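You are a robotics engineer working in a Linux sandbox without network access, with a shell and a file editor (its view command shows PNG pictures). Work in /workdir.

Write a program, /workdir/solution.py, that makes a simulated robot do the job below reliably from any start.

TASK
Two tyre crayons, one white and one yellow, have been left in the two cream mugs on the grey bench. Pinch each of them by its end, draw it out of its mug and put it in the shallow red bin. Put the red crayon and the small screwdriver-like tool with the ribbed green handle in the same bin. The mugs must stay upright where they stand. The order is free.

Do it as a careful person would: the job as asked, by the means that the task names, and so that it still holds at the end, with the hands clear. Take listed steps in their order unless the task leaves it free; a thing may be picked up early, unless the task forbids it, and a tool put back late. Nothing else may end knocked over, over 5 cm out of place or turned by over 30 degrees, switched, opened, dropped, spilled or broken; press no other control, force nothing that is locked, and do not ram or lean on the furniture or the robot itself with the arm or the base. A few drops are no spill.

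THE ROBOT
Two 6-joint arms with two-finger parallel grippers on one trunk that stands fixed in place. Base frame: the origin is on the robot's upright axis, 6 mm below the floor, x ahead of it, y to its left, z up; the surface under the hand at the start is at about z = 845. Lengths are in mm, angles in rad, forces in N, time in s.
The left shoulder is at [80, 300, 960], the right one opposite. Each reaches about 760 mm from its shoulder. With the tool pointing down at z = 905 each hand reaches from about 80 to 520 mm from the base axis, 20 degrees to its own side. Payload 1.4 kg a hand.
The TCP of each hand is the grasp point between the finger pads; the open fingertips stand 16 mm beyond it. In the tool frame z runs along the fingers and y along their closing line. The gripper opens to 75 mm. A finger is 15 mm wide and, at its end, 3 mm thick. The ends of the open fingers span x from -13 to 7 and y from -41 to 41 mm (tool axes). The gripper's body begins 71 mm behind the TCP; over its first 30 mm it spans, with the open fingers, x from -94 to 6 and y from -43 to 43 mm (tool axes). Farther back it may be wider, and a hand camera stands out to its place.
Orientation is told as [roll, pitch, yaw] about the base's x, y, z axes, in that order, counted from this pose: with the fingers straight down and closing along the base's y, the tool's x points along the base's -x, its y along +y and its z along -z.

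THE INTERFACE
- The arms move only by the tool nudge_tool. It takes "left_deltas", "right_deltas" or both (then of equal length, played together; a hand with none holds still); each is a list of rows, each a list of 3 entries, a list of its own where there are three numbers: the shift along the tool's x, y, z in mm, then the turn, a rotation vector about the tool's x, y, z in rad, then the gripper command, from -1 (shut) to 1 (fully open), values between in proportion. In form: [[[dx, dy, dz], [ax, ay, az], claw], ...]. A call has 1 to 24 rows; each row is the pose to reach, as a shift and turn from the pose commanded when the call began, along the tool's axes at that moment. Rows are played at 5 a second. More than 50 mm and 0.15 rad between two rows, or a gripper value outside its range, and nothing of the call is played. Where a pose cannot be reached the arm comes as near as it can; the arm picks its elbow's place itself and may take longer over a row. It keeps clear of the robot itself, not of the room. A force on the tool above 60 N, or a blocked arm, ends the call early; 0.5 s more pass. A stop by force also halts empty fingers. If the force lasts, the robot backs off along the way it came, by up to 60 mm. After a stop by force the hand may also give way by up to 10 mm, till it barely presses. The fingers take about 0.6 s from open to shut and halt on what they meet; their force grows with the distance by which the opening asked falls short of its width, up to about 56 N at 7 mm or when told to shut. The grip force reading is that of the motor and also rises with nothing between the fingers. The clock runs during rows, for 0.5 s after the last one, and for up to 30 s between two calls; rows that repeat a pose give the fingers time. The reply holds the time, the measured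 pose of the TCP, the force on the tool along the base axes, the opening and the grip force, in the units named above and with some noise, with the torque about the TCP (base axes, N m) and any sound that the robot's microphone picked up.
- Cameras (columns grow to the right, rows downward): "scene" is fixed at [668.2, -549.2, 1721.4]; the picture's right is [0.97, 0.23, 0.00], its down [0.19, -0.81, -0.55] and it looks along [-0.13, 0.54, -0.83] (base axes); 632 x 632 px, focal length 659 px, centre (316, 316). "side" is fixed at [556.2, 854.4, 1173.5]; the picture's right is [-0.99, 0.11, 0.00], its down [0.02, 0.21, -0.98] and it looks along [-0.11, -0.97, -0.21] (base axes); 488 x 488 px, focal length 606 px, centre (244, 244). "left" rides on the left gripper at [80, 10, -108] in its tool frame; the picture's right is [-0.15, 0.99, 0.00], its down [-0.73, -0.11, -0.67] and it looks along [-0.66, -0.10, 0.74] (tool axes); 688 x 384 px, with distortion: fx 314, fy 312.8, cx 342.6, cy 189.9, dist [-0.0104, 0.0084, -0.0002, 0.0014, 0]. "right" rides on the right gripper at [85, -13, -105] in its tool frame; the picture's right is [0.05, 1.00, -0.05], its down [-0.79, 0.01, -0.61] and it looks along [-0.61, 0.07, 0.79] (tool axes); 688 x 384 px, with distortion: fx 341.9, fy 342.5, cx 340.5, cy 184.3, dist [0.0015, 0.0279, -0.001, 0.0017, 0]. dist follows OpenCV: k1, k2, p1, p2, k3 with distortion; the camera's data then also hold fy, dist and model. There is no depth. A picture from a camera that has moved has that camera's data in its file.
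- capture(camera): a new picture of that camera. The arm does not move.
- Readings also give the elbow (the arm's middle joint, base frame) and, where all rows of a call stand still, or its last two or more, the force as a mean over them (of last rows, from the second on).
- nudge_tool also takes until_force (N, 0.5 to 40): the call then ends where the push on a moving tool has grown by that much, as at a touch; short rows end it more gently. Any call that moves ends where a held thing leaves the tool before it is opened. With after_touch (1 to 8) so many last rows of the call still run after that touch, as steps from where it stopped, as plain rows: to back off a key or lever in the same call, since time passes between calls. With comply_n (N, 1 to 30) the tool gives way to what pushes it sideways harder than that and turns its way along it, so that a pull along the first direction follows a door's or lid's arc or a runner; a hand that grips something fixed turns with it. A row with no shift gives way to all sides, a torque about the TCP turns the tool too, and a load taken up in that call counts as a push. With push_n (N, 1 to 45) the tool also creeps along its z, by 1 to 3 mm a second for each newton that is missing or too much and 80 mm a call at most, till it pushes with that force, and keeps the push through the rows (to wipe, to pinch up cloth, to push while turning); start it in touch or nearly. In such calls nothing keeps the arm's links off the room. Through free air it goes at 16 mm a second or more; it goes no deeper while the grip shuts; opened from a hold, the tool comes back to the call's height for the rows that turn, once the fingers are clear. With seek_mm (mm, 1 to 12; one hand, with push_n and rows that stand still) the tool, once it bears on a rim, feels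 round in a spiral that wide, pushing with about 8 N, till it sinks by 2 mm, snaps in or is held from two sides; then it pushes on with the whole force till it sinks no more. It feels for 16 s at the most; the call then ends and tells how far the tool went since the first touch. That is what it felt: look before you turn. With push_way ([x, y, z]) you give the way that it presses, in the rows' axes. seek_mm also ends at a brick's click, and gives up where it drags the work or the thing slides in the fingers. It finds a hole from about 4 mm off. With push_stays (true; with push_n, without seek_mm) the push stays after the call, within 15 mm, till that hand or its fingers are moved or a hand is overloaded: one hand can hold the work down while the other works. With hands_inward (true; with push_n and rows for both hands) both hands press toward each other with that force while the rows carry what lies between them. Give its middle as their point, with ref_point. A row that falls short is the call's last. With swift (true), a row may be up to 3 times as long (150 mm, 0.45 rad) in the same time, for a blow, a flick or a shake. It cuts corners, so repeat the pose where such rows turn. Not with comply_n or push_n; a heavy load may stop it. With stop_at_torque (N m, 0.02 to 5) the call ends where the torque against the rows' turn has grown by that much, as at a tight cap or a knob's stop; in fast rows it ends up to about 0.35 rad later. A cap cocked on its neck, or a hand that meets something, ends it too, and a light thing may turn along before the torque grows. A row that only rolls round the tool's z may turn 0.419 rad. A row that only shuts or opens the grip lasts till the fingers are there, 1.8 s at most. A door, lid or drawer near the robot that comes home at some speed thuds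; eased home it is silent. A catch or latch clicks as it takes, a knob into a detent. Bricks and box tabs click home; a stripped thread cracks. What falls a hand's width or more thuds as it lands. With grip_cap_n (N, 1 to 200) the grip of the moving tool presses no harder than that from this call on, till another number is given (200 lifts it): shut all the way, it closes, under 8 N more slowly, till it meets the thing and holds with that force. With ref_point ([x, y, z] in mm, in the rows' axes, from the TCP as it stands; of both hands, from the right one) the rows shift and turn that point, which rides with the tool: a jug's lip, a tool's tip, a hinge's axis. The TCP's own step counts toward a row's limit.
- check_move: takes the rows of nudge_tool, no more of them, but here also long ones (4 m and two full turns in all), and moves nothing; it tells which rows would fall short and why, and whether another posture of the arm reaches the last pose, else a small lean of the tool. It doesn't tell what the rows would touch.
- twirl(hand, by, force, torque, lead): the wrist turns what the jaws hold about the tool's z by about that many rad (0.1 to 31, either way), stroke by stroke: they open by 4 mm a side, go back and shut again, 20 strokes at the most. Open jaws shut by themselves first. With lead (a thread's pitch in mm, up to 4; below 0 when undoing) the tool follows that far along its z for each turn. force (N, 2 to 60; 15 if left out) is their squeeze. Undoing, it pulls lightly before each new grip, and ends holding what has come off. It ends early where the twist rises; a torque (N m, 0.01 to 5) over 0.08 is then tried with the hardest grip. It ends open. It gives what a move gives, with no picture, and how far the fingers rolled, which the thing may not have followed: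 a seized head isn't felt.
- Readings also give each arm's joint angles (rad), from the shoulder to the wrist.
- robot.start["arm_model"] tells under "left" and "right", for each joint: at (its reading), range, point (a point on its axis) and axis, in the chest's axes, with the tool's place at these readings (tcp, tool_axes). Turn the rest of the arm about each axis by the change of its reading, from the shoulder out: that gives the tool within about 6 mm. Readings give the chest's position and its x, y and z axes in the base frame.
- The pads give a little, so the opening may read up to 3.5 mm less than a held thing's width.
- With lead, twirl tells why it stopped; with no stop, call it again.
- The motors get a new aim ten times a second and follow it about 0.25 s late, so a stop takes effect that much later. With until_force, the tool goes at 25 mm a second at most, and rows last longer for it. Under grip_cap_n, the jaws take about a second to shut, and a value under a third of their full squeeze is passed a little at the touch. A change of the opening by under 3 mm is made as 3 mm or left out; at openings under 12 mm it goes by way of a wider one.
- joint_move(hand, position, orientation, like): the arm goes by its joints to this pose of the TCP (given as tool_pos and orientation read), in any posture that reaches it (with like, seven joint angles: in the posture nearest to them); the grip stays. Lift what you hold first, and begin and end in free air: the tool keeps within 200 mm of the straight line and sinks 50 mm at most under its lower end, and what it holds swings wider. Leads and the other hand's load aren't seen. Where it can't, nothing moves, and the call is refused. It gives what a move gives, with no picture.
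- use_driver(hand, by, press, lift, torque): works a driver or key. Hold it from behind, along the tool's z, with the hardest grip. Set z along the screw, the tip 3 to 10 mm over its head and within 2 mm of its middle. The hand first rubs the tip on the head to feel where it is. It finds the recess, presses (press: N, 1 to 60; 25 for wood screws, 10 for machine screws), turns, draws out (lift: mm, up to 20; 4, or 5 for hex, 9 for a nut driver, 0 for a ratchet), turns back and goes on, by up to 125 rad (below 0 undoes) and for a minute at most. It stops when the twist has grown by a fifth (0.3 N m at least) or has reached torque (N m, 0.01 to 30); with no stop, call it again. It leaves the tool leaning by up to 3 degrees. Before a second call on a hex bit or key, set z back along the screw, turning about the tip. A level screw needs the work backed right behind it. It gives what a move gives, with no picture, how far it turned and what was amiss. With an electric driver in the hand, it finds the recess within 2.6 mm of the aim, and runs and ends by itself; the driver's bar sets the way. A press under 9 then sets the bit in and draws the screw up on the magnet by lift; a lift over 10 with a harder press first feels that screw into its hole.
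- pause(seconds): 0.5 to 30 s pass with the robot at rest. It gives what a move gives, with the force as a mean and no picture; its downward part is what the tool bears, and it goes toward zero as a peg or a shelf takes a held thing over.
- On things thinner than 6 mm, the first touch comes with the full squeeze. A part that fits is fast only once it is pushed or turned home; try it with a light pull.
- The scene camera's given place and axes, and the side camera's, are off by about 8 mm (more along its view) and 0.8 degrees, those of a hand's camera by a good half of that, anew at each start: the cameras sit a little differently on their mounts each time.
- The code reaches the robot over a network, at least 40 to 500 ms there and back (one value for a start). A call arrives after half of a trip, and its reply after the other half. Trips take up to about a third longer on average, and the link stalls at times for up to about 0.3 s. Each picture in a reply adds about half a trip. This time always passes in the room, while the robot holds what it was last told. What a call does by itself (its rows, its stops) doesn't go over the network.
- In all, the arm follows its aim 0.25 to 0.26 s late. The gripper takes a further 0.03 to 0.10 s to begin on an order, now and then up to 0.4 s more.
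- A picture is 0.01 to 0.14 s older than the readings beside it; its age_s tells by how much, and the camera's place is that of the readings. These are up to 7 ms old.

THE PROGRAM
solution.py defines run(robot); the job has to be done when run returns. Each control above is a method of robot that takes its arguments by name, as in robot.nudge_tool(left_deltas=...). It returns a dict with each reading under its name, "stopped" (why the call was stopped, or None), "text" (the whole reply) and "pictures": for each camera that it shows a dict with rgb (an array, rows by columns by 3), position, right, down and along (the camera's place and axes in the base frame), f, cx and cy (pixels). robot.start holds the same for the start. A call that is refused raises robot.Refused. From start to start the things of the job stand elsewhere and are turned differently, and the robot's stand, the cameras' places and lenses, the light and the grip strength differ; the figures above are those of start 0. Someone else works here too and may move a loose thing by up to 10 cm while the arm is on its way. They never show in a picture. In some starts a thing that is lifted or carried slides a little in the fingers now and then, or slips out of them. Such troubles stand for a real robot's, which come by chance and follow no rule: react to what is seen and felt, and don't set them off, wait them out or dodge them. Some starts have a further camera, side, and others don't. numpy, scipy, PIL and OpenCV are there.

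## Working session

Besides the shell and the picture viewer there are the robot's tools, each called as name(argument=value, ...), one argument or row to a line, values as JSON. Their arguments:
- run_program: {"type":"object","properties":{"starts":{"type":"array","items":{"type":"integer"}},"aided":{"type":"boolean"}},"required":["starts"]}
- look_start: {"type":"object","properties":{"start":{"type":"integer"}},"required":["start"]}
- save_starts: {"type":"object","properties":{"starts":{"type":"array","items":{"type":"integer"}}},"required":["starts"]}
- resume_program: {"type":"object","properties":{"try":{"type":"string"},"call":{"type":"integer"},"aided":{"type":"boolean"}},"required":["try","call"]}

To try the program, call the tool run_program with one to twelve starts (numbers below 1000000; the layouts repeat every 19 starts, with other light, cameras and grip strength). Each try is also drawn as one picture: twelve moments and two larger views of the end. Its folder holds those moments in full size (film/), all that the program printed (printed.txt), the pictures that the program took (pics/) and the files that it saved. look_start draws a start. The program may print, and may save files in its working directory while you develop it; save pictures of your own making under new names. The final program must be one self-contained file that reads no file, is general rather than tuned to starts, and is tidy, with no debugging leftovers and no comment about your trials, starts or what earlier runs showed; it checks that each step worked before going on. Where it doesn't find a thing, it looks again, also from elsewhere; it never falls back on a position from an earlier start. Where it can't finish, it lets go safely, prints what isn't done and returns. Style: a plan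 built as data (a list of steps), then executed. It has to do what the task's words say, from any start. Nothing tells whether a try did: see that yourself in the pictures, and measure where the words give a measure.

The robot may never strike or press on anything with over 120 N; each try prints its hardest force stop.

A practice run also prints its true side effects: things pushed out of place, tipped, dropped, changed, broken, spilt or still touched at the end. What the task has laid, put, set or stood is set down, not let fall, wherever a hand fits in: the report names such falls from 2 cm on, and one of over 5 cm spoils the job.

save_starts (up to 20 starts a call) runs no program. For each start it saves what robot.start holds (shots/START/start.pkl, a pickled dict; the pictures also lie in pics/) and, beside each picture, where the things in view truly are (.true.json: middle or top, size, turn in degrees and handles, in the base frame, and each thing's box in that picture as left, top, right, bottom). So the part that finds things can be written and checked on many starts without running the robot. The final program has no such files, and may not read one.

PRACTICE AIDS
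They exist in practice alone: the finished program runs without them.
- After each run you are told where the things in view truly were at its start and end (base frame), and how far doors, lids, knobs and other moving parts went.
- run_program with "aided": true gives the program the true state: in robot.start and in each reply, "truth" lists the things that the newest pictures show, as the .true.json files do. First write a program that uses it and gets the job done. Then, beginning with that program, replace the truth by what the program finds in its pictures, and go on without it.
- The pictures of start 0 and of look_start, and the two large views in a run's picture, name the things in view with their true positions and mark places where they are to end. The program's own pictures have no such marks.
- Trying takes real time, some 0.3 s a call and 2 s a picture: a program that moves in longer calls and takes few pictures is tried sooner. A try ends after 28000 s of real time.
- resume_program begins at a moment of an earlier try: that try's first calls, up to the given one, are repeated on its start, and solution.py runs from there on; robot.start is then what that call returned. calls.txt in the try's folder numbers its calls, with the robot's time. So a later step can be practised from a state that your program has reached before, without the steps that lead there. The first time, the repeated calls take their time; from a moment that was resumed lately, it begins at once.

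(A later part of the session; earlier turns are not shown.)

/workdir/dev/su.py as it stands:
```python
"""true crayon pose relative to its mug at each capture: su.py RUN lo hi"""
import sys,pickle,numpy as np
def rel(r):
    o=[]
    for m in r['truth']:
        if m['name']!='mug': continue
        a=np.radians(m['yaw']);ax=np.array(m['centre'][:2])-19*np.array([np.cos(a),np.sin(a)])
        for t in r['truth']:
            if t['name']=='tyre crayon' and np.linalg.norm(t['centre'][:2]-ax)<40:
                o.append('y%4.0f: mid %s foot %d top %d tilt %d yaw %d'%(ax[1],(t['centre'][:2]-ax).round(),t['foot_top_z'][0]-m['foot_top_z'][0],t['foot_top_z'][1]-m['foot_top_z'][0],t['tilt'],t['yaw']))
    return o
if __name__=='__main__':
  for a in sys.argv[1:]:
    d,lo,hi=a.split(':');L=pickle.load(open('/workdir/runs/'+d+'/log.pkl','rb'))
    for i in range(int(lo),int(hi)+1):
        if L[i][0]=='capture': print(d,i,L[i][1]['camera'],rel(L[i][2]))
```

```bash
cd /workdir && cat dev/src/45_find.py dev/src/60_plan.py
```

```text
# ------------------------------------------------------------------------------ finding

def hollowness(picture, where):
    """From 0 to 1, how much the top of a mug there looks open: darker than its lip, and cream."""
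    inside, lip = (np.median(sample(picture.tones, picture.project(apply(inverse(picture.pose) @ where, ring))), 0)
                   for ring in (MUG.mouth * [0.5, 0.5, 1], MUG.mouth))
    return ramp(lip[0] - inside[0], -0.05, 0.1) * ramp(inside[2] + inside[1] / 2, 0.02, 0.08)


def candidates(world, picture, thing):
    """Places on the bench where the picture shows such a thing: (merit, pose), best first."""
    shape, to_camera = thing.shape, inverse(picture.pose)
    others = [other for other in world.known() if thing not in (other, other.carrier)]
    free = picture.unhidden.copy()
    for other in others:
        free &= ~picture.silhouette(other.shape, to_camera @ world.solid(other), 2)
    level = world.bench() + shape.rest + shape.middle[2]
    cells = grid(*(np.arange(*ends, 40) for ends in WORK_AREA), [level])
    shifts = grid(np.arange(-20, 21, 4), np.arange(-20, 21, 4), [0])
    pixels = picture.project(apply(to_camera, cells[:, None] + shifts))
    cover = (likeness(sample(picture.tones, pixels), thing.colours.split()[0]) * sample(free, pixels)).mean(1)
    order = np.argsort(-cover)[:300 if shape is MUG else 16]
    results = []
    for cell in cells[order[cover[order] > (0.05 if shape.rest else 0.6)]]:
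        span = max(1.8, 3 * picture.focal[0] / norm(spot(to_camera, cell)))
        for yaw in [0] if shape is MUG else np.radians(np.arange(0, 360, 7.5)):
            where = pose(turn(Z, yaw), cell) @ shift(-shape.middle)
            points, outward = picture.outline(shape, to_camera @ where)
            points, outward = (values[::len(values) // 50 + 1] for values in (points, outward))
            pixels = picture.project(apply(to_camera, apply(where, points) + shifts[:, None]))
            merits = (picture.evidence if shape is MUG else picture.contour)(pixels, outward, thing.colours, span)
            merits = np.where(sample(free, pixels), merits, 0.25).mean(1)
            where = shift(shifts[merits.argmax()]) @ where
            results.append((merits.max() * (hollowness(picture, where) if shape is MUG else 1), where))
    distinct = []
    for merit, where in sorted(results, key=lambda result: -result[0]):
        if merit > 0.55 and all(norm(spot(where - kept, shape.middle)) > 60 for _, kept in distinct):
            distinct.append((merit, where))
    return distinct[:3]


def try_at(world, picture, thing, carrier, where, spreads, needed=0.6):
    """Takes the thing to be about there if the newest picture of a camera bears that out."""
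    belief = world.belief
    was, before = dict(vars(thing)), (belief.mean.copy(), belief.covariance.copy())
    world.put(thing, carrier, where, spreads)
    if world.match(picture, thing, needed):
        world.note(picture, thing)
        return True
    vars(thing).update(was)
    belief.mean, belief.covariance = before
    return False


def discover(world, picture, thing, within=np.inf):
    """Searches the picture for the thing on the bench, so far at most from where it was."""
    was = None if thing.base is None else world.middle(thing)
    return any(try_at(world, picture, thing, None, where, world.FREE)
               for _, where in candidates(world, picture, thing)
               if was is None or norm(spot(where, thing.shape.middle) - was) < within)


def check_ends(world, thing):
    """Turns the bin or a lying rod end for end if its pictures speak for that."""
    flip = turn_about(thing.shape.middle, Z, np.pi)
    changes = [pose()] + [shift(step * X) @ flip for step in ((4, 10, 16) if thing.shape is CRAYON else (0,))]
    merits = np.zeros(len(changes))
    for (picture, placing), (index, change) in itertools.product(thing.views.items(), enumerate(changes)):
        camera = world.pose(thing) @ inverse(placing)
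        _, pixels, outward, _ = world.visible(picture, thing, camera, world.solid(thing) @ change)
        if len(pixels):
            merits[index] += (picture.contour(pixels, outward, thing.colours) - 0.5).sum()
    if merits.argmax():
        world.correct(thing, changes[merits.argmax()])


def look(world, camera):
    """Takes a picture, fits what is known to it, and searches it for what seems to have moved."""
    picture = world.capture(camera)
    world.fit(picture)
    for thing in picture.missing:
        if thing.carrier is None:
            discover(world, picture, thing, 140)
            if picture in thing.views: print(f"   rediscovered {thing.name} in {camera}", world.middle(thing).round())  #DEV
    for thing in world.known():
        if picture in thing.views and thing.shape is not MUG and thing.carrier is None:
            check_ends(world, thing)
    return picture


def tube_merits(holder, poses, centres, radii, colours, ends=False):
    """How well a tube fits the last pictures of its holder, for each pose in the holder's frame."""
    tangents = unit(np.gradient(centres, axis=0)) @ np.swapaxes(poses[:, :3, :3], 1, 2)
    centres, merits = apply(poses, centres), np.zeros(len(poses))
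    for picture, placing in holder.views.items():
        eye = inverse(placing)[:3, 3]
        zoom = picture.focal[0] / norm(eye - centres[:, -1].mean(0))
        sideways = radii[:, None] * unit(np.cross(tangents, eye - centres))
        borders = [(centres + sideways, centres, 1), (centres - sideways, centres, 1)]
        if ends:
            borders.append(((centres + 2 * tangents)[:, -1:], centres[:, -1:], 4))
        for points, inner, weight in borders:
            pixels = picture.project(apply(placing, points))
            outward = unit(pixels - picture.project(apply(placing, inner)))
            shown = sample(picture.unhidden, pixels) * ~holder.shape.hides(points, eye)
            evidence = picture.evidence(pixels, outward, colours, max(1.8, 1.5 * zoom))
            merits += weight * zoom * ((evidence - 0.35) * shown).sum(1)
    return merits


def find_handle(world, mug):
    turns = pose(turn(Z, np.radians(np.arange(0, 360, 3))))
    merits = tube_merits(mug, turns, MUG.handle, np.full(len(MUG.handle), 5.8), "cream")
    world.correct(mug, turns[merits.argmax()])


def standing_poses():
    """The ways in which a crayon can stand in a mug: upright, or leaning on its lip."""
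    feet = grid(np.arange(-28, 29, 2), np.arange(-28, 29, 2), [MUG.floor])
    upright = pose(frame(Z, Y), feet[norm(feet[:, :2]) < 29])
    ways = grid(np.radians(np.arange(0, 360, 4)), np.arange(-28, 21, 4), np.arange(-18, 19, 6))
    heading, x, y = ways[norm(ways[:, 1:]) < 29].T
    feet = np.stack([x, y, MUG.floor + 2.4 - 0.075 * x], -1)
    reach = MUG.lip * X + (MUG.height - MUG.wall) * Z - feet
    clear = (CRAYON.radius(norm(reach)) + MUG.wall) / norm(reach)
    axes = unit(unit(reach) + clear[:, None] * unit(np.cross(reach, Y)))
    leaning = pose(turn(Z, heading)) @ pose(frame(axes, unit(np.cross(Z, axes))), feet)
    return np.concatenate([upright, leaning])


def find_in_mug(mug, rod):
    """The best merit and pose for the crayon in the mug; a leaning one tends to lie across the middle."""
    poses, places = standing_poses(), np.array([50, 58, 66, 74, 80, 86, 91, 96, 101, 105, 109, 113])
    merits = tube_merits(mug, poses, places[:, None] * X, CRAYON.radius(places), rod.colours, True)
    merits -= 0.1 * np.cross(poses[:, :3, 3], unit(poses[:, :3, 0] * (X + Y)))[:, 2]**2
    return merits.max(), poses[merits.argmax()]


def lying_poses(shape):
    """The ways in which a rod can lie in the bin: on the floor, or with an end or both on other rods."""
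    x, y, yaw, first, last = grid(np.arange(-36, 37, 6), np.arange(-42, 43, 2), np.arange(0, 360, 4),
                                  [0, 16], [0, 16]).T
    middles = np.stack([x, y, BIN.floor + shape.rest + (first + last) / 2], -1)
    poses = pose(turn(Z, np.radians(yaw)) @ turn(Y, (first - last) / 90), middles) @ shift(-shape.length / 2 * X)
    beads, radii = shape.beads(2)
    return poses[(BIN.room(apply(poses, beads)) - radii).min(1) > -3]


def find_in_bin(world, picture, rod):
    """Searches the picture for the rod in the bin; tells whether it is there.

    It shows as a band of its colour, lighter than the floor and with an edge on either side.
    """
    shape, placing, colours = rod.shape, world.bin.views[picture], rod.colours.replace("brass", "")
    poses, eye = lying_poses(shape), inverse(placing)[:3, 3]
    centres = apply(poses, np.linspace(2, shape.body - 4, 10)[:, None] * X)
    middle = picture.project(apply(placing, centres))
    tones, span = sample(picture.tones, middle), max(1.8, 2 * picture.focal[0] / norm(eye))
    floor = np.average(tones[..., 0], weights=likeness(tones, world.bin.colours) + 1e-9)
    signs = [likeness(tones, colours), ramp(tones[..., 0] - floor, 0.1, 0.3)]
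    sideways = shape.rest * unit(np.cross(poses[:, None, :3, 0], eye - centres))
    for points in (centres + sideways, centres - sideways):
        pixels = picture.project(apply(placing, points))
        edge = picture.evidence(pixels, unit(pixels - middle), colours, span)
        signs.append(np.where(BIN.hides(points, eye), 0.45, edge))
    shown = sample(picture.unhidden, middle) * ~BIN.hides(centres + shape.rest / 2 * Z, eye)
    tip = sample(picture.tones, picture.project(apply(placing @ poses, np.outer(shape.length - [4, 10], X))))
    merits = ((np.min(signs, 0) - 0.3) * shown).mean(1) + 0.04 * likeness(tip, rod.colours).mean(1)
    found = merits.max() > (0.38 if colours == world.bin.colours else 0.12)
    print("   in bin", rod.name, picture.camera, "merit %.2f" % merits.max(), spot(poses[merits.argmax()], shape.middle).round())  #DEV
    if found:
        world.put(rod, world.bin, world.pose(world.bin) @ poses[merits.argmax()], np.zeros(6))
    return found


def bare_parts(picture):
    """Where the picture shows bench or wall: large, even and without colour."""
    even = ndimage.gaussian_gradient_magnitude(picture.tones[..., 0], 1.5) < 0.022
    parts, _ = ndimage.label(ndimage.binary_opening(even & (likeness(picture.tones, "grey") > 0.5), iterations=3))
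    return (parts > 0) & (np.bincount(parts.ravel())[parts] > 3000)


def map_clutter(world, pictures):
    """A grid of distances to whatever else stands on the bench, carved out of the pictures."""
    ranges = [np.arange(*ends, CELL) for ends in (*WORK_AREA, (0, 360))]
    cells = grid(*ranges).reshape(*map(len, ranges), 3) + (world.bench() + CELL / 2) * Z
    empty, foreign = np.zeros((2,) + cells.shape[:3])
    for picture in pictures:
        to_camera, shown, bare = inverse(world.camera(picture)), picture.unhidden.copy(), bare_parts(picture)
        for thing in world.known():
            shown &= ~picture.silhouette(thing.shape, to_camera @ world.solid(thing), 2)
        pixels = picture.project(apply(to_camera, cells))
        empty += sample(shown & bare, pixels)
        foreign += sample(shown & ~bare, pixels)
    filled = np.logical_and.accumulate((foreign > 1) & (empty == 0), axis=2) & (ranges[2] < 240)
    filled &= ndimage.binary_opening(filled[..., 3], iterations=2)[..., None]
    filled &= world.distance(cells[:, :, :1], world.known()) > 25
    nearest = min([world.middle(thing)[0] for thing in world.known()], default=0)
    filled &= cells[..., 0] > np.where(np.abs(cells[..., 1]) > 380, 340, nearest - 50)     # not the robot itself
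    if not filled.any():
        return None
    outside, inside = (ndimage.distance_transform_edt(part) - 0.5 for part in (~filled, filled))
    return CELL * np.where(filled, -inside, outside)


# ------------------------------------------------------------------------ choosing poses

def minimise(cost, *bounds):
    """About the lowest cost within the bounds and its parameters, by differential evolution."""
    random, (low, high) = np.random.default_rng(0), np.transpose(bounds)
    free = np.count_nonzero(high - low)
    trials = random.uniform(low, high, (500 * free, len(bounds)))
    kept = trials[np.argsort(cost(trials))[:25 * free]]
    costs = cost(kept)
    for _ in range(10 * free):
        leaders = random.choice(kept[np.argsort(costs)[:len(kept) // 6]], len(kept))
        strides = leaders - kept + random.permutation(kept) - random.permutation(kept)
        trials = np.clip(kept + random.uniform(0.1, 1, (len(kept), 1)) * strides, low, high)
        new = cost(trials)
        kept, costs = np.where((new < costs)[:, None], trials, kept), np.minimum(new, costs)
    return costs.min(), kept[costs.argmin()]


def hand_balls(arm, width):
    """Centres and radii of balls that cover the fingers, open and closed, the gripper body and its camera."""
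    finger = Fingers(width).corners(np.array([16.0, 12, 7, 2, -4, -10, -17, -24, -32, -40, -47, -50, -62]))
    closed = Fingers(THINNEST).corners(np.array([16.0, 7, -4]))
    finger = np.vstack([finger, closed, [[1, width / 2 + 1.5, 16], [-80, width / 2 + 22, -49]]])
    fingers = np.vstack([finger, finger * [1, -1, 1]])
    groups = [(fingers, 0.06 * (16 - fingers[:, 2])),
              (grid([-8, -44, -80], [-44, -15, 15, 44], [-76]), 20),
              (grid([-44], [0], [-115, -170]), 40),
              (np.linspace(arm.camera, [0, 0, -135], 4), 25)]
    return (np.vstack([centres for centres, _ in groups]),
            np.concatenate([np.broadcast_to(radii, len(centres)) for centres, radii in groups]))


def arm_balls(world, hand, postures, width):
    """The same for hand and forearm at the given postures, in the base frame."""
    arm = world.arms[hand]
    centres, radii = hand_balls(arm, width)
    forearm = np.linspace(X, Y, 5) @ arm.joints(postures)
    return (np.concatenate([apply(world.tool(hand, postures), centres), forearm], -2),
            np.append(radii, [55] * 5))


def clutter_gaps(world, centres):
    if world.clutter is None:
        return np.full(centres.shape[:-1], 99.0)
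    cells = np.round((centres - [WORK_AREA[0][0], WORK_AREA[1][0], world.bench()]) / CELL).astype(int)
    inside = np.clip(cells, 0, np.array(world.clutter.shape) - 1)
    return world.clutter[tuple(np.moveaxis(inside, -1, 0))] + CELL * norm(cells - inside)


def wall_gap(world, centres, radii):
    """The least gap between the balls and bin or mugs; the fingers may not straddle a wall."""
    holders, fingers = [thing for thing in world.known() if thing.shape in (BIN, MUG)], radii < 10
    gap = (world.distance(centres[:, ~fingers], holders) - radii[~fingers]).min(1)
    for holder in holders:
        near = norm(centres[:, 0] - world.middle(holder)) < 210
        points = apply(inverse(world.solid(holder)), centres[near][:, fingers])
        either_side = (holder.shape.clearances(points) - radii[fingers]).min(-1).max(0)
        gap[near] = np.minimum(gap[near], either_side)
    return gap


def awkwardness(world, hand, tools, width, rod=None, floor=0.0, margin=0.0):
    """The cost of tool poses for being near the joints' limits or near anything but the rod."""
    postures = world.posture(hand, tools)
    slack = world.arms[hand].slack(postures) - norm((world.tool(hand, postures) - tools)[:, :3, 3]) / 200
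    centres, radii = arm_balls(world, hand, postures, width)
    rods = [other for other in world.rods.values() if other in world.known() and other is not rod]
    gap = wall_gap(world, centres, radii) - margin
    rod_gap, clutter_gap, height = ((distances - radii).min(1) for distances in (
        world.distance(centres, rods), clutter_gaps(world, centres), centres[..., 2] - world.bench()))
    again = sum(np.exp(-((tools - tried)[:, :3, :3]**2).sum((1, 2)) / 0.3) for tried in world.tried)
    return (8 * again + 15 * lack(slack, 0.15) + 1500 * lack(slack, 0.01) + 8 * postures[:, 4]**4
            + 20 * lack(gap, 2.5) + 3 * lack(gap, 4.5) + 0.25 * lack(gap, 12)
            + 20 * lack(height - floor, 1.5) + 0.7 * lack(rod_gap, 2)
            + 0.3 * lack(clutter_gap, 15) + 1.5 * lack(clutter_gap, 0))


def way_out(tool, height):
    """A lift that begins along the pads, so that neither finger sweeps what is between them.

    A tilted hand also backs off, to keep the place in view.
    """
    _, closing, forward = np.moveaxis(tool[..., :3, :3], -1, 0)
    away = unit(Z - forward * ramp(forward[..., 2:], -0.7, -0.45))
    along = unit(away - closing * (away * closing).sum(-1, keepdims=True))
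    return min(height, NEAR) * along + max(height - NEAR, 0) * unit(Z - 1.5 * forward)


def way_up(world, hand, tool, lift, pivot=None, wanted=0.0):
    """Tool poses along a lift, pitched up about the pivot as wanted or as the arm's reach needs."""
    arm = world.arms[hand]
    pivot = tool[:3, 3] if pivot is None else pivot
    axis, angles = unit(np.cross(tool[:3, 3] - arm.base, Z)), np.linspace(-0.5, 1.5, 101)
    slack = arm.slack(world.posture(hand, shift(lift) @ turn_about(pivot, axis, angles) @ tool))
    costs = lack(slack, min(0.05, norm(lift) / 200)) + 0.01 * np.abs(angles - wanted)
    angle, shares = angles[costs.argmin()], np.linspace(0, 1, 9)
    return shift(shares[:, None] * lift) @ turn_about(pivot, axis, shares * angle) @ tool


def way_across(world, hand, goal):
    """Postures from the present one to the goal, rising on the way as far as needed."""
    arm, other = world.arms[hand], world.arms[HANDS[hand == "left"]]
    shares = np.linspace(0, 1, 25)[1:, None]
    hump = np.sin(np.pi * shares).clip(0)**0.6 * [0, -1, 0, 0, 0, 0]
    rises = np.arange(0, 0.6, 0.05)
    ways = arm.posture + (goal - arm.posture) * (3 - 2 * shares) * shares**2 + rises[:, None, None] * hump
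    centres, radii = arm_balls(world, hand, ways, arm.width)
    for thing in world.known():
        if thing.carrier == hand:
            beads, sizes = thing.shape.beads()
            held = apply(world.tool(hand, ways) @ inverse(world.tool(hand)) @ world.pose(thing), beads)
            centres, radii = np.concatenate([centres, held], -2), np.append(radii, sizes)
    parked = apply(other.forward(other.posture), grid([-20], [0], [-30, -100, -170]))
    gaps = np.min([world.distance(centres, [thing for thing in world.known() if thing.carrier != hand]),
                   centres[..., 2] - world.bench(), clutter_gaps(world, centres),
                   norm(centres[..., None, :] - parked).min(-1) - 70], 0)
    costs = (lack((gaps - radii).min(-1), 25)**2).mean(1) + 30 * rises + 1e4 * lack(arm.slack(ways).min(1), -0.03)
    return ways[costs.argmin()]


@dataclass
class Pinch:
    cost: float
    hand: str
    grip: np.ndarray    # the tool's pose in the rod's frame
    cover: float        # how long a piece of the rod's thick part lies between the pads
    width: float        # how thick the rod is there
    lean: float         # the lean that is left when the hand has stood the rod up


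def pad_weights(shape, in_hand):
    """Places along a rod, and how well each lies between the pads."""
    places = np.arange(0.5, shape.length)
    x, _, z = np.moveaxis(apply(in_hand, places[:, None] * X), -1, 0)
    inset = np.min([Fingers.edge - x, Fingers.places[-1] - z, z + 9,
                    0.73 * (x - np.interp(z, Fingers.places, Fingers.slant))], 0)
    return places, ramp(inset, -1, 4)


def pinched_place(shape, in_hand):
    places, weights = pad_weights(shape, in_hand)
    return np.average(places, weights=weights + 1e-9)


def stood_up(world, rod, lean):
    """The crayon's pose when it stands in the middle of its mug with that lean."""
    where = world.pose(rod)
    rotation = turn(unit(np.cross(where[:3, 0], Z)), np.arccos(min(where[2, 0], 1)) - lean)
    foot = spot(world.pose(rod.carrier), np.multiply.outer(MUG.floor + CRAYON.rest * lean, Z))
    return pose(rotation @ where[:3, :3], foot)


def choose_pinch(world, rod, hands, to_stand_up=False):
    """The best way to pinch the rod where it is: by its end in a mug, or else near its middle."""
    shape, where, standing = rod.shape, world.pose(rod), rod.carrier in world.mugs
    width, margin = 2 * shape.rest + APPROACH, 1.5 * (standing and not to_stand_up)

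    def grips(trials):
        place, spin, slant, depth, skew, _ = np.moveaxis(trials, -1, 0)
        rotation = turn(X, spin) @ turn(Z, skew) @ turn(Y, -np.pi / 2 - slant) @ turn(Z, roll)
        return pose(rotation, place[..., None] * X) @ shift(-depth[..., None] * Z + X)

    def covers(grip):
        places, weights = pad_weights(shape, inverse(grip))
        return weights @ (places < shape.body), weights @ (places >= shape.body)

    def cost(trials):
        tools, (thick, thin) = where @ grips(trials), covers(grips(trials))
        place, _, slant, depth, skew, lean = trials.T
        passed = [tools, shift(way_out(tools, NEAR)) @ tools]
        if to_stand_up:
            costs = 1.5 * lack(thick + thin, 20) + 4 * lack(thick + thin, 9) + 40 * skew**2 + 25 * lean
            passed.append(stood_up(world, rod, lean) @ grips(trials))
        elif standing:
            costs = 1.5 * lack(thick + 0.3 * thin, 20) + 12 * np.abs(slant - 1.15)
        else:
            costs = 0.02 * (place - 0.55 * shape.body)**2 + 2.5 * lack(-depth, -8) + 4 * (slant - np.pi / 2)**2
        return (costs + 15 * tools[:, 2, 1]**2 + 200 * lack(-tools[:, 2, 2], 0.35)
                + np.max([awkwardness(world, hand, poses, width, rod, margin=margin) for poses in passed], 0))

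    bounds = ([(88, 114), (-3.5, 3.5), (-0.3, 1.5), (2, 13)] if standing else
              [(15, shape.body - 12), (-0.9, 0.9), (0.5, 2.65), (6, 15)])
    bounds += [(-0.45, 0.45), (0, 0.33)] if to_stand_up else [(0, 0)] * 2
    options = []
    for hand, roll in itertools.product(hands, [0] if standing else [0, np.pi]):
        value, best = minimise(cost, *bounds)
        places, weights = pad_weights(shape, inverse(grips(best)))
        options.append(Pinch(value + 10 * hands.index(hand), hand, grips(best), covers(grips(best))[0],
                             2 * np.max(shape.radius(places) * (weights > 0)), best[-1]))
        options[-1].p = best  #DEV
        if options[-1].cost < 10:
            break
    return min(options, key=lambda option: option.cost)


def choose_push(world, rod):
    """The cost, hand and tool poses to push a leaning crayon upright with the fingertips.

    They push with the flat of one finger, or with the fork that both make, and rise along the
    arc of its tip; pushed level, it would jam and shove the mug.
    """
    foot, tip = apply(world.pose(rod), np.outer([0, CRAYON.length], X)) * (X + Y)
    way, pusher = unit(foot - tip), 7 * Z
    left = np.linspace(norm(foot - tip) + 2, 0, 10)[:, None]
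    heights = np.minimum(np.sqrt(CRAYON.length**2 - left**2) + 3, MUG.height + 17)
    track = foot - (left + 14) * way + (world.bench() + heights) * Z
    corners = Fingers(FORK).corners(Fingers.places[-1:]) - pusher

    def poses(trials, points):
        yaw, tilt = np.moveaxis(trials, -1, 0)
        turned = pose(frame(way, np.cross(Z, way)) @ turn(Z, yaw) @ turn(Y, -tilt) @ TOOL_DOWN)
        return shift(points - apply(turned, corners).min(-2) * Z) @ turned @ shift(-pusher)

    def cost(trials):
        yaw, tilt = trials.T
        overhang = np.where(np.cos(yaw) > 0, lack(tilt, 0.65), lack(-tilt, -0.1))
        return (30 * np.sin(2 * yaw)**2 + 150 * np.cos(yaw)**2 * overhang + 4 * np.abs(tilt - 0.7)
                + np.max([awkwardness(world, hand, poses(trials, end), FORK, rod) for end in track[[1, -1]]], 0))

    options = []
    for hand in HANDS:
        value, best = minimise(cost, (-3.5, 3.5), (-0.2, 1.2))
        if value < 50: print("   push", hand, "cost %.0f" % value, best)  #DEV
        options.append((value, hand, poses(best, track)))
    return min(options, key=lambda option: option[0])


@dataclass
class Laying:
    cost: float
    site: Thing         # the bin, or a free place of its size
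    tools: np.ndarray   # tool poses in the site's frame, from the first touch to letting go
    swing: float        # how far the rod turns between the pads meanwhile


def choose_laying(world, rod, site):
    """The best way to lay the held rod down flat: one end touches, then the other follows."""
    shape, hand, where = rod.shape, rod.carrier, world.pose(site)
    in_hand = inverse(world.tool(hand)) @ world.pose(rod)
    pinched = X * pinched_place(shape, in_hand)
    upside_down = np.pi * (in_hand[2, 2] > 0)
    beads, radii = shape.beads()
    laid = [thing for thing in world.known() if thing.carrier is site]

    def poses(trials, share):
        x, y, yaw, bank, pitch, kept, height = np.moveaxis(trials, -1, 0)
        slope = np.clip(pitch, -kept, kept)
        final = pose(turn(Z, yaw) @ turn(Y, slope) @ turn(X, bank + upside_down)) @ shift(-shape.length / 2 * X)
        lowest = (apply(final, beads)[..., 2] - radii).min(-1)
        final = shift(np.stack([x, y, BIN.floor + height - lowest], -1)) @ final
        foot, swing = np.where((pitch > 0)[..., None], beads[-1], beads[0]), (pitch - slope) * np.cos(upside_down)
        first, now = (final @ turn_about(foot, Y, angle) for angle in (swing, (1 - share) * swing))
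        return shift(spot(now - first, pinched)) @ first @ inverse(in_hand), now, np.abs(swing), norm(foot - pinched)

    def cost(trials):
        first, (last, final, swing, lever) = poses(trials, 0)[0], poses(trials, 1)
        points = apply(final, beads)
        room = (BIN.room(apply(inverse(world.scale(site)), points)) - radii).min(1)
        apart = (world.distance(apply(where, points), laid) - radii).min(1)
        fall = spot(final, 1.1 * shape.middle)[:, 2] - BIN.floor - shape.rest
        return (fall + 0.15 * lack(-fall, -10)**2 + 8 * lack(room, 4) + 1.5 * lack(room, 8) + 1.5 * lack(apart, 2)
                + (3 * (swing > 0) + 14 * swing) * (1 + lack(lever, 28)) + 3 * trials[:, 3]**2
                + 0.15 * (BIN.width - np.abs(points[..., 1]).min(1)) + 300 * lack(-last[:, 2, 2], 0.25)
                + np.maximum(awkwardness(world, hand, where @ first, 2 * shape.rest, rod, BIN.floor),
                             awkwardness(world, hand, where @ last, 2 * shape.rest + RELEASE, rod, BIN.floor)))

    value, best = min((minimise(cost, (-25, 25), (-38, 38), (yaw - 0.9, yaw + 0.9), (-0.95, 0.95), (-1, 1),
                                (0.05, 0.3), (0, 16)) for yaw in (0, np.pi)), key=lambda result: result[0])
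    tools, _, swing, _ = poses(best, np.linspace(0, 1, 9))
    print("   laying cost %.0f swing %.0f fall %.0f" % (value, 57.3 * swing, spot(poses(best, 1)[1], 1.1 * shape.middle)[2] - 3 - shape.rest), best.round(2))  #DEV
    return Laying(value, site, tools, swing)
```

```bash
cd /workdir && cat dev/src/70_steps.py dev/src/80_run.py
```

```text
# -------------------------------------------------------------------------------- moves

def straight(first, last):
    """Poses on the straight way from one to the other."""
    step = inverse(first) @ last
    vector = np.append(step[:3, 3], Rotation.from_matrix(step[:3, :3]).as_rotvec())
    return first @ twist(np.linspace(0, 1, 9)[1:, None] * vector)


def apart(shape, first, second):
    """How far a shape at one pose is from itself at another."""
    return norm(apply(first - second, np.vstack(shape.parts))).max()


def glide(world, hand, tools, pace=9.0):
    world.arms[hand].follow(world.posture(hand, tools), pace)


def rise(world, hand):
    """Takes the fingers up off what is between them."""
    tool = world.tool(hand)
    near, far = (way_up(world, hand, tool, way_out(tool, height)) for height in (NEAR, HOVER))
    glide(world, hand, np.concatenate([near, straight(near[-1], far[-1])]), 12)


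def park(world, hands=HANDS):
    for hand in hands:
        arm = world.arms[hand]
        if norm(arm.posture - arm.rest) > 0.1:
            arm.follow(way_across(world, hand, arm.rest))


def travel(world, hand, posture, opening=None):
    """Moves one arm through the free air, with the other out of its way."""
    park(world, set(HANDS) - {hand})
    holding = any(thing.carrier == hand for thing in world.known())
    world.arms[hand].follow(way_across(world, hand, posture), opening=None if holding else opening)


def nearer_first(world, thing):
    return sorted(HANDS, key=lambda hand: norm(world.middle(thing) - world.arms[hand].base))


def view_from(world, hand, point, place, tilt=0.0, aside=0.0):
    """Looks at a point, with the tool tilted about so far and the point at that place in its frame."""
    heading = turn(Z, np.arctan2(*(point - world.arms[hand].base)[1::-1]) + aside)
    tilts, opening = np.arange(0, 1.5, 0.05), 40
    tools = pose(heading @ turn(Y, -tilts) @ TOOL_DOWN, point) @ inverse(shift(place))
    best = np.argmin(awkwardness(world, hand, tools, opening, margin=15) + 10 * np.abs(tilts - tilt))
    print("   view", hand, place, "tilt %.2f awk %.0f" % (tilts[best], awkwardness(world, hand, tools, opening, margin=15)[best]))  #DEV
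    travel(world, hand, world.posture(hand, tools[best]), opening)
    return look(world, hand)


def outlooks(world):
    """Pictures of the bench from ever more places."""
    park(world)
    yield look(world, "scene")
    for hand, arm in world.arms.items():
        for posture in arm.outlooks:
            travel(world, hand, posture, 3)
            yield look(world, hand)


def seek(world, thing):
    """Looks round until the thing is seen on the bench; tells whether it was."""
    return any(picture in thing.views or discover(world, picture, thing) for picture in outlooks(world))


def watch(world, hand, thing, planned, limit=14, doubt=1.5, must_show=True):
    """Looks from the hand and makes sure that the thing is still about where it was."""
    ground = thing.carrier or thing
    world.belief.loosen(ground, [doubt, doubt, 0, 0, 0, 0.015 * (ground.shape is not MUG)])
    picture = look(world, hand)
    print("   watch", thing.name, {t.name[:7]: round(float(v), 2) for t, v in picture.shares.items() if v is not None}, (spot(world.pose(thing) - planned, thing.shape.middle)).round(1))  #DEV
    seen = picture in ground.views or picture in thing.views
    if must_show and not seen and (ground in picture.missing or look(world, "scene") not in ground.views):
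        raise Trouble(f"the {ground.name} is not to be seen where it was")
    if apart(thing.shape, planned, world.pose(thing)) > limit:
        raise Trouble(f"the {thing.name} has moved")
    return picture


def close_in(world, hand, thing, tool, opening=None, check=lambda picture: None):
    """Brings the tool down to a pose given in the thing's frame, looking on the way."""
    planned, arm = world.pose(thing), world.arms[hand]
    lying = isinstance(thing.shape, Rod) and thing.carrier is None

    def above(height):
        goal = world.pose(thing) @ tool
        steeper = min(0.85 - np.arccos(-goal[2, 2]), 0) if opening and height > NEAR else 0
        return way_up(world, hand, goal, way_out(goal, height) if opening else height * Z, None, steeper)[-1]

    world.tried.append(planned @ tool)
    travel(world, hand, world.posture(hand, above(HOVER)), opening)
    check(watch(world, hand, thing, planned))
    for height in (NEAR, NEAR / 3, 0, 0) if thing.carrier else (NEAR, 0):
        if norm((world.tool(hand) - above(height))[:3, 3]) > 4:
            glide(world, hand, straight(world.tool(hand), above(height)), 5 + height / 5)
        watch(world, hand, thing, planned, must_show=not lying)
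        arm.settle(world.posture(hand, above(height)), 1 + height / 15)
    leeway = 8 if opening else [16, 16, 24]     # a held rod may come to rest on another one
    if norm((world.tool(hand) - above(0))[:3, 3] / leeway) > 1:
        raise Trouble(f"the {hand} hand does not get down to the {thing.name}")


def take(world, rod, pinch, force):
    """Closes the fingers on the rod, and opens them again if they meet something else or nothing."""
    T = world.pose(rod) @ pinch.grip  #DEV
    print("   pinch", rod.name, pinch.hand, "cost %.0f cover %.0f tilt %.0f bank %.0f" % (pinch.cost, pinch.cover, 57.3 * np.arccos(-T[2, 2]), 57.3 * np.arcsin(T[2, 1])), pinch.p.round(2))  #DEV
    if pinch.cost > 120:
        raise Trouble(f"no hand can get at the {rod.name}")
    arm, opening = world.arms[pinch.hand], 2 * rod.shape.rest + APPROACH
    close_in(world, pinch.hand, rod, pinch.grip, opening)
    arm.grip(0, force)
    print("   width", arm.width, "expected %.1f" % pinch.width)  #DEV
    if not THINNEST < arm.width < pinch.width + 3:
        arm.grip(opening)
        raise Trouble(f"the fingers did not close on the {rod.name}")
    world.tried.clear()


def feel(world, rod):
    """Makes sure that the rod is between the fingers."""
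    if not THINNEST < world.arms[rod.carrier].width < 2 * rod.shape.rest + 4:
        world.forget(rod)
        raise Trouble(f"the {rod.name} is not in the fingers")


def push_upright(world, rod, hand, tools):
    """Pushes a leaning crayon along the tool poses until it stands on its blunt end."""
    mug, arm = rod.carrier, world.arms[hand]
    stand = world.pose(mug)
    close_in(world, hand, rod, inverse(world.pose(rod)) @ tools[0], FORK)
    world.tried.clear()
    world.forget(rod)
    tools, stand = shift((world.pose(mug) - stand)[:3, 3]) @ tools, world.pose(mug)
    for part in np.split(tools[1:], 3):
        glide(world, hand, part, 3)
        watch(world, hand, mug, stand, 6, 6)
    arm.settle(world.posture(hand, tools[-1]), 2.5)
    world.capture(hand)  #DEV
    glide(world, hand, tools[:5:-1], 4)
    rise(world, hand)


def set_in_middle(world, rod):
    """Takes a crayon by the little that sticks out and stands it in the middle of its mug."""
    mug = rod.carrier
    pinch = choose_pinch(world, rod, nearer_first(world, mug), to_stand_up=True)
    hand, arm = pinch.hand, world.arms[pinch.hand]
    take(world, rod, pinch, FIRM / 2)
    grip, upright = inverse(world.pose(rod)) @ world.tool(hand), stood_up(world, rod, pinch.lean)
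    last = way_up(world, hand, upright @ grip, 6 * Z, upright[:3, 3])[-1]
    tools = straight(shift(6 * Z) @ world.pose(rod), last @ inverse(grip)) @ grip
    width, stand = arm.width, world.pose(mug)
    world.forget(rod)
    for part in np.array_split(tools, 4):
        glide(world, hand, part, 5)
        watch(world, hand, mug, stand, 6, 6)
        if abs(arm.width - width) > 2.5:
            raise Trouble(f"the {rod.name} has shifted in the fingers")
    glide(world, hand, straight(last, shift(-7 * Z) @ last), 3)
    arm.settle(world.posture(hand, shift(-7 * Z) @ last), 2)
    print("   width", arm.width)  #DEV
    world.capture(hand)  #DEV
    arm.grip(2 * CRAYON.rest + APPROACH)
    rise(world, hand)


def let_go(world, rod, laying):
    """Lowers the rod's raised end, opens the fingers and takes them away."""
    hand, arm = rod.carrier, world.arms[rod.carrier]
    feel(world, rod)
    world.tried.clear()
    world.forget(rod)
    if laying.swing:
        tools = world.pose(laying.site) @ laying.tools
        with suppress(Trouble):
            arm.grip(0, LIGHT)
            glide(world, hand, tools, 6)
            arm.settle(world.posture(hand, tools[-1]), 3)
        print("   width", arm.width)  #DEV
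        world.capture(hand)  #DEV
    arm.grip(2 * rod.shape.rest + RELEASE)
    rise(world, hand)


def search_mug(world, mug, rod):
    """Looks into the mug from several sides; tells whether the crayon is in it."""
    mug.views = {}
    if not seek(world, mug):
        return False
    for view in (((-30, 0, 170), 0.2, -0.5), ((-30, 0, 170), 0.2, 0.5), ((15, 0, 70), 0.7, 0)):
        view_from(world, nearer_first(world, mug)[0], spot(world.pose(mug), MUG.height * Z), *view)
    if len(mug.views) < 3:
        raise Trouble("a mug is not to be seen where it was")
    find_handle(world, mug)
    merit, where = find_in_mug(mug, rod)
    print("   in mug", rod.name, "merit %.0f lean %.0f" % (merit, 57.3 * np.arccos(where[2, 0])), "foot r %.0f" % norm(where[:2, 3]), len(mug.views))  #DEV
    if merit < 30:
        return False
    sway = 0.01 if where[2, 0] > 0.999 else 0.05
    world.put(rod, mug, world.pose(mug) @ where, [0.7, 1.2, 1.2, 0, sway, sway], CRAYON.body)
    for picture in list(mug.views):
        world.fit(picture)
    print("   EST", (spot(world.pose(rod), 57.5 * X) - world.pose(mug)[:3, 3])[:2].round(), "yaw %.0f" % (57.3 * np.arctan2(*world.pose(rod)[1::-1, 0])), "@%.0f" % world.pose(mug)[1, 3])  #DEV
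    return True


def bin_views(world):
    """Pictures of the bin from ever more places."""
    if seek(world, world.bin):
        yield list(world.bin.views)[-1]
        for hand, aside in itertools.product(nearer_first(world, world.bin), (-0.4, 0.4)):
            yield view_from(world, hand, world.middle(world.bin), (-60, 0, 170), 0, aside)


def search_bin(world, rod):
    """Tells whether the rod is in the bin, and notes where the others there lie now."""
    laid = [thing for thing in world.known() if thing.carrier is world.bin]
    for picture in bin_views(world):
        if picture in world.bin.views:
            laid = [other for other in laid if not find_in_bin(world, picture, other)]
            if find_in_bin(world, picture, rod):
                return True
    return False


# -------------------------------------------------------------------------------- steps

def get_ready(world):
    """Takes both hands up and back."""
    for arm in world.arms.values():
        arm.follow(arm.backward(shift(np.linspace(0 * Z, 90 * Z, 9)) @ arm.forward(arm.posture)))
        arm.follow(np.linspace(arm.posture, arm.rest, 12))
        arm.anchor()


def find_fingers(world):
    """Learns how each hand's camera sits, from the fingers at ever wider openings."""
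    for hand, arm in world.arms.items():
        for posture in (arm.rest, *arm.outlooks):
            travel(world, hand, posture)
            world.belief.reset((hand, "mount"), world.ARM_ERRORS["mount"])
            pictures = []
            for opening in (14, 40, 72):
                arm.grip(opening)
                pictures.append(world.capture(hand))
            print("   fingers", hand, np.array([p.trust or 0 for p in pictures]), world.belief.get((hand, "mount"))[:3])  #DEV
            if all(picture.trust for picture in pictures):
                break


def survey(world):
    """Finds what stands and lies on the bench, and learns the arms' errors from it."""
    wanted, pictures = [thing for thing in world.things if thing.name not in IN_MUGS], []
    for picture in outlooks(world):
        pictures.append(picture)
        for thing in wanted:
            if thing.base is None and discover(world, picture, thing) and thing.shape is not MUG:
                check_ends(world, thing)
    for mug in world.mugs:
        if mug.views:
            find_handle(world, mug)
    world.clutter = map_clutter(world, pictures)
    if world.bin.base is None:
        raise Trouble("the red bin was not found")


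def locate(world, rod):
    """Finds the rod as it is now: in a mug, on the bench or in the bin."""
    if rod.name in IN_MUGS:
        world.forget(rod)
        mugs = sorted(world.mugs, key=lambda mug: -find_in_mug(mug, rod)[0])
        if any(search_mug(world, mug, rod) for mug in mugs):
            return
    if not seek(world, rod) and not search_bin(world, rod):
        raise Trouble(f"the {rod.name} was not found")


def stand_up(world, rod):
    """Stands the crayon up in its mug if too little of its end sticks out for a firm pinch."""
    mug = rod.carrier
    for _ in range(4):
        if mug is None or choose_pinch(world, rod, nearer_first(world, mug)[:1]).cover > 10:
            return
        cost, hand, tools = choose_push(world, rod)
        if cost < 50 and world.pose(rod)[2, 0] < 0.995:
            push_upright(world, rod, hand, tools)
        else:
            set_in_middle(world, rod)
        if not search_mug(world, mug, rod):
            raise Trouble(f"the {rod.name} is not to be seen in its mug")


def grasp(world, rod):
    pinch = choose_pinch(world, rod, nearer_first(world, rod))
    take(world, rod, pinch, FIRM)
    held = inverse(world.tool(pinch.hand)) @ world.pose(rod)
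    place = pinched_place(rod.shape, held)
    centred = pose(frame(unit(held[:3, 0] * (X + Z)), Y), spot(held, place * X) * (X + Z)) @ shift(-place * X)
    world.put(rod, pinch.hand, world.tool(pinch.hand) @ centred, [2, 0.3, 1.5, 0, 0.03, 0.01], place)
    feel(world, rod)


def lift(world, rod):
    """Draws the rod straight up, out of the middle of its mug if it stands in one."""
    hand, butt = rod.carrier, world.pose(rod)[:3, 3]
    mugs = [mug for mug in world.mugs if mug in world.known() and norm((world.middle(mug) - butt)[:2]) < MUG.lip]
    if mugs:
        way = spot(world.pose(mugs[0]), (MUG.height + 25) * Z) - butt
        glide(world, hand, way_up(world, hand, world.tool(hand), way, butt), 12)
    else:
        rise(world, hand)
    feel(world, rod)


def lay(world, rod):
    """Lays the rod down in the bin and lets it go there."""
    hand = rod.carrier
    arm, in_hand = world.arms[hand], inverse(world.tool(hand)) @ world.pose(rod)

    def check_hold(picture):
        feel(world, rod)
        print("   HELD", spot(world.pose(rod), rod.shape.length / 2 * X).round())  #DEV
        world.belief.loosen(rod, [4, 0, 1, 0, 0.04, 0])
        share = world.match(picture, rod)
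        print("   held", share, world.belief.get(rod), arm.width)  #DEV
        if apart(rod.shape, world.tool(hand) @ in_hand, world.pose(rod)) > 7:
            raise Trouble(f"the {rod.name} has shifted in the fingers")

    laying = choose_laying(world, rod, world.bin)
    if laying.cost > 150:
        set_aside(world, rod)
        raise Trouble(f"the {hand} hand cannot lay the {rod.name} in the bin as it holds it")
    close_in(world, hand, world.bin, laying.tools[0], check=check_hold)
    let_go(world, rod, laying)


def set_aside(world, rod):
    """Lays the held rod on a free part of the bench, where the hand nearer to the bin gets at it."""
    hand, others = rod.carrier, [thing for thing in world.known() if thing is not rod]
    places = grid(np.arange(420, 540, 20), np.arange(-240, 241, 20), [world.bench() + 10])
    patches = places[:, None] + grid([-50, 0, 50], [-50, 0, 50], [0])
    room = np.minimum(world.distance(patches, others), clutter_gaps(world, patches)).min(1)
    wanted = [420, np.copysign(60, world.middle(world.bin)[1]), 0]
    place = places[np.argmax(room - 0.1 * norm(places * (X + Y) - wanted))] * (X + Y)
    sites = [Thing("free place", BIN, "grey", None, pose(turn(Z, yaw), place)) for yaw in (0, np.pi / 2)]
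    laying = min((choose_laying(world, rod, site) for site in sites), key=lambda option: option.cost)
    way_down = way_up(world, hand, world.pose(laying.site) @ laying.tools[0], HOVER * Z)[::-1]
    travel(world, hand, world.posture(hand, way_down[0]))
    glide(world, hand, way_down)
    let_go(world, rod, laying)


def confirm(world, rod):
    if not search_bin(world, rod):
        raise Trouble(f"the {rod.name} is not to be seen in the bin")


def review(world):
    """Makes sure that both mugs still stand."""
    if not all(seek(world, mug) for mug in world.mugs):
        raise Trouble("a mug is not to be seen standing on the bench")


# --------------------------------------------------------------------------------- plan

@dataclass
class Step:
    action: object
    rod: Thing = None

    def carry_out(self, world):
        if self.rod is None:
            self.action(world)
        elif self.rod.carrier is not world.bin:
            self.action(world, self.rod)


def make_plan(world):
    plan = [Step(get_ready), Step(find_fingers), Step(survey)]
    for name in IN_MUGS:
        plan += [Step(action, world.rods[name]) for action in (locate, stand_up, grasp, lift, lay, confirm)]
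    for name in ON_BENCH:
        plan += [Step(action, world.rods[name]) for action in (locate, grasp, lift, lay, confirm)]
    return plan + [Step(review), Step(park)]


def back_off(world):
    """Takes a hand that is down among the things up again, open unless it carries a rod."""
    for rod in world.rods.values():
        if rod.carrier in HANDS:
            world.arms[rod.carrier].read(world.robot.pause(seconds=0.5))
            with suppress(Trouble):
                feel(world, rod)
    for hand, arm in world.arms.items():
        if not any(thing.carrier == hand for thing in world.known()) and arm.opening == 0:
            arm.grip(2 * CRAYON.rest + APPROACH)
        if world.tool(hand)[2, 3] < world.bench() + 135:
            rise(world, hand)


def run(robot):
    world = World(robot, {hand: Arm(robot, hand) for hand in HANDS})
    plan, index, failures = make_plan(world), 0, Counter()
    while index < len(plan):
        step = plan[index]
        try:
            step.carry_out(world)
            index += 1
        except (Trouble, robot.Refused) as trouble:
            print(f"{step.action.__name__}: {trouble}")
            own = [place for place, other in enumerate(plan) if other is step or step.rod and other.rod is step.rod]
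            failures[own[0]] += 1
            with suppress(Trouble, robot.Refused):
                back_off(world)
            held = step.rod and step.rod.carrier in HANDS
            if failures[own[0]] >= ATTEMPTS:
                index = own[-1] + 1
                if held:
                    with suppress(Trouble, robot.Refused):
                        set_aside(world, step.rod)
            elif not held:
                index = own[0]
    for rod in world.rods.values():
        if rod.carrier is not world.bin:
            print(f"Not done: the {rod.name} is not in the bin.")
```

```bash
cd /workdir && ls runs | tail -20; ls runs/021_start41; cat dev/calls.py; cat dev/tr.py; cat dev/rec.py
```

```text
016_start27
016_start28
016_start3
017_start38
017_start39
017_start40
017_start41
017_start42
017_start43
018_start41
019_start41
020_start12
020_start22
020_start38
020_start41
020_start48
021_start12
021_start3
021_start41
021_start48
calls.txt
film
film.png
log.pkl
notes.txt
ov_021.jpg
ov_023.jpg
ov_025.jpg
ov_027.jpg
ov_030.jpg
ov_032.jpg
ov_034.jpg
ov_036.jpg
ov_038.jpg
ov_040.jpg
ov_042.jpg
ov_044.jpg
ov_046.jpg
ov_049.jpg
ov_052.jpg
ov_053.jpg
ov_055.jpg
ov_057.jpg
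ov_059.jpg
ov_066.jpg
ov_068.jpg
ov_070.jpg
ov_072.jpg
ov_074.jpg
ov_076.jpg
ov_078.jpg
ov_080.jpg
ov_081.jpg
ov_083.jpg
ov_085.jpg
ov_087.jpg
ov_094.jpg
ov_096.jpg
ov_098.jpg
ov_100.jpg
ov_102.jpg
ov_104.jpg
ov_106.jpg
ov_108.jpg
ov_110.jpg
ov_112.jpg
ov_114.jpg
ov_117.jpg
ov_123.jpg
ov_125.jpg
ov_127.jpg
ov_130.jpg
ov_132.jpg
ov_134.jpg
ov_136.jpg
ov_138.jpg
ov_140.jpg
ov_142.jpg
ov_149.jpg
ov_151.jpg
ov_153.jpg
ov_155.jpg
ov_157.jpg
ov_164.jpg
ov_166.jpg
ov_168.jpg
ov_170.jpg
ov_172.jpg
ov_174.jpg
ov_176.jpg
ov_183.jpg
ov_188.jpg
ov_196.jpg
ov_198.jpg
ov_200.jpg
ov_202.jpg
ov_208.jpg
ov_210.jpg
ov_212.jpg
ov_214.jpg
pics
printed.txt
solution.py
"""calls.py RUN lo hi hand [name]"""
import sys,pickle,numpy as np
L=pickle.load(open('/workdir/runs/'+sys.argv[1]+'/log.pkl','rb'));h=sys.argv[4];pat=sys.argv[5] if sys.argv[5:] else ''
p=np.zeros(3)
for i in range(int(sys.argv[2]),int(sys.argv[3])+1):
    k,kw,r=L[i]
    if k!='capture': p=np.array(r[h+'_tool_pos']);print(i,len(kw.get(h+'_deltas',[])),p,np.round(r[h+'_orientation'],2),'F',np.round(r[h+'_force']),'w',r[h+'_gripper_width'],r[h+'_finger_force'],end=' ')
    else: print(i,'pic',end=' ')
    print(*['%s%s'%(t['name'][:3],[int(c) for c in t['centre']]) for t in r.get('truth',[]) if np.linalg.norm(t['centre']-p)<(110 if not pat else 999) and pat in t['name']])
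"""truth changes along an aided log, merged with the notes"""
import sys,pickle,numpy as np,re,glob,os
sys.path.insert(0,'/workdir/dev')
from su import rel
def lines(d,full=False):
    L=pickle.load(open(d+'/log.pkl','rb'));out=[];seen=[]
    for i,(k,kw,r) in enumerate(L):
        if k not in('capture','start'):
            for l in r['text'].split('\n'):
                if re.search('sound|heard|thud',l): out.append((i,'%3d !!! %s'%(i,l[:100])))
            continue
        for t in r.get('truth',[]):
            if t['name'] in('mug','parts bin','oil filter'):
                c=np.array(t['centre']);m=sorted([s for s in seen if s[0]==t['name'] and np.linalg.norm(s[1]-c)<(50 if 'oil' in s[0] else 130)],key=lambda s:np.linalg.norm(s[1]-c))
                if not m: seen.append([t['name'],c])
                elif np.linalg.norm(m[0][1]-c)>2.5: out.append((i,'%3d !!! %s moved %s'%(i,t['name'],c-m[0][1])));m[0][1]=c
    N=[l.rstrip() for l in open(d+'/notes.txt') if l[:3].strip().isdigit()]
    for j,l in enumerate(N):
        i=int(l[:3]);r=L[i][2]
        if not full and ('settle' in l or 'watch' in l): continue
        if 'EST' in l and 'truth' in r: l+=' true '+' '.join(x[6:] for x in rel(r) if abs(float(x[1:5])-float(l.split('@')[1]))<40)
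        if 'HELD' in l and 'truth' in r:
            e=np.array(l.split('[')[1].strip(']').split(),float);c=[np.array(t['centre'])-e for t in r['truth'] if t['name'] in('tyre crayon','valve core driver')]
            if c: l='%3d    HELD true-est %s'%(i,min(c,key=np.linalg.norm))
        out.append((i,l.replace("'",'')))
    return sorted(out,key=lambda o:o[0])
if __name__=='__main__':
    lo,hi=(map(int,sys.argv[2:4]) if sys.argv[2:] else (0,9999))
    ds=sorted(glob.glob('/workdir/runs/'+sys.argv[1]+('' if 'start' in sys.argv[1] else '*')))
    for d in ds:
        for i,l in lines(d,bool(sys.argv[2:])):
            if lo<=i<=hi and re.search(os.environ.get('G',''),l): print((d.split('start')[1]+':' if len(ds)>1 else '')+re.sub(r'(?<=\S) +',' ',l.strip()).replace('. ',' ').replace('.]',']'))
import pickle, time
LOG=[]
class Rec:
    """development only: records every call"""
    def __init__(s,robot): s.r=robot;s.start=robot.start;s.Refused=robot.Refused;LOG.append(('start',None,robot.start))
    def __getattr__(s,k):
        def f(**kw):
            r=getattr(s.r,k)(**kw);LOG.append((k,kw,r));return r
        return f
_run=run
_print=print
_out=[]
def print(*a):
    t=' '.join(map(str,a));_out.append('%3d %s'%(len(LOG)-1,t))
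    if not t.startswith('  '): _print(t)
def run(robot):
    np.set_printoptions(precision=2,suppress=True,linewidth=170)
    try: _run(Rec(robot))
    finally:
        pickle.dump(LOG,open('log.pkl','wb'));open('notes.txt','w').write('\n'.join(_out)+'\ncpu %.0f\n'%time.process_time())
def draw(w,p,k=1):
    im=cv2.resize(np.clip(p.rgb[...,::-1],0,255).astype(np.uint8),None,fx=k,fy=k,interpolation=cv2.INTER_CUBIC)
    ts=w.known()+([Thing('f',p.fingers,'black',p.camera,pose(),{p:0})] if p.camera in HANDS else [])
    for t in ts:
        for u in w.visible(p,t,w.camera(p),w.solid(t))[1]: cv2.circle(im,tuple(np.round((u+.5)*k-.5).astype(int)),1,(0,255,0) if p in t.views else (255,0,255),-1)
    cv2.putText(im,str(len(LOG)-1),(4,24),0,.8,(0,255,255),2)
    return im
_look=look
def look(w,c):
    p=_look(w,c);cv2.imwrite('ov_%03d.jpg'%(len(LOG)-1),draw(w,p));return p
```

```bash
cd /workdir && python3 dev/tr.py 021_start41 | grep -v -E "settle|watch|view" | cut -c1-170 | head -80
```

```text
13 fingers left [0.98 0.96 0.98] [ 1.65 -0.52 -8.58]
20 fingers right [0.98 0.97 0.98] [ 0.86 -2.84 -4.55]
42 in mug white crayon merit 37 lean 32 foot r 24 4
42 EST [-5 0] yaw -178 @151 true mid [-5 -1] foot 5 top 113 tilt 61 yaw -178
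42 push left cost 2 [-0 0.83]
72 in mug white crayon merit 35 lean 33 foot r 25 4
72 EST [-3 7] yaw 161 @151 true mid [-3 6] foot 5 top 114 tilt 62 yaw 161
72 push left cost 2 [-0 0.82]
85 !!! mug moved [3 0 0]
100 in mug white crayon merit 48 lean 0 foot r 8 4
100 EST [7 3] yaw -88 @151 true mid [7 2] foot 7 top 122 tilt 90 yaw -25
108 in mug yellow crayon merit 61 lean 35 foot r 28 4
108 EST [-2 4] yaw 117 @-182 true mid [-1 5] foot 5 top 113 tilt 61 yaw 116
108 push left cost 2 [0.01 0.87]
108 push right cost 1 [1.57 0.7 ]
125 !!! mug moved [ 3 -5 0]
127 stand_up: the right mug has moved
136 in mug yellow crayon merit 61 lean 35 foot r 28 4
136 EST [-2 4] yaw 117 @-189 true mid [-1 5] foot 5 top 113 tilt 61 yaw 117
136 push left cost 2 [0.01 0.91]
136 push right cost 1 [1.57 0.7 ]
153 !!! mug moved [ 2 -3 0]
170 in mug yellow crayon merit 70 lean 0 foot r 25 4
170 EST [ 11 -23] yaw -75 @-190 true mid [ 12 -23] foot 7 top 122 tilt 90 yaw 57
170 push right cost 0 [-1.57 0.7 ]
170 pinch yellow crayon right cost 2 cover 4 tilt 45 bank -2 [103.49 -0.7 0.79 8.5 0.03 0 ]
194 width 15.5 expected 16.2
203 width 15.5
214 in mug yellow crayon merit 74 lean 0 foot r 3 4
214 EST [2 1] yaw -66 @-190 true mid [2 1] foot 7 top 122 tilt 90 yaw 43
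214 Not done: the green tool is not in the bin.
214 Not done: the red crayon is not in the bin.
214 Not done: the yellow crayon is not in the bin.
214 Not done: the white crayon is not in the bin.
```

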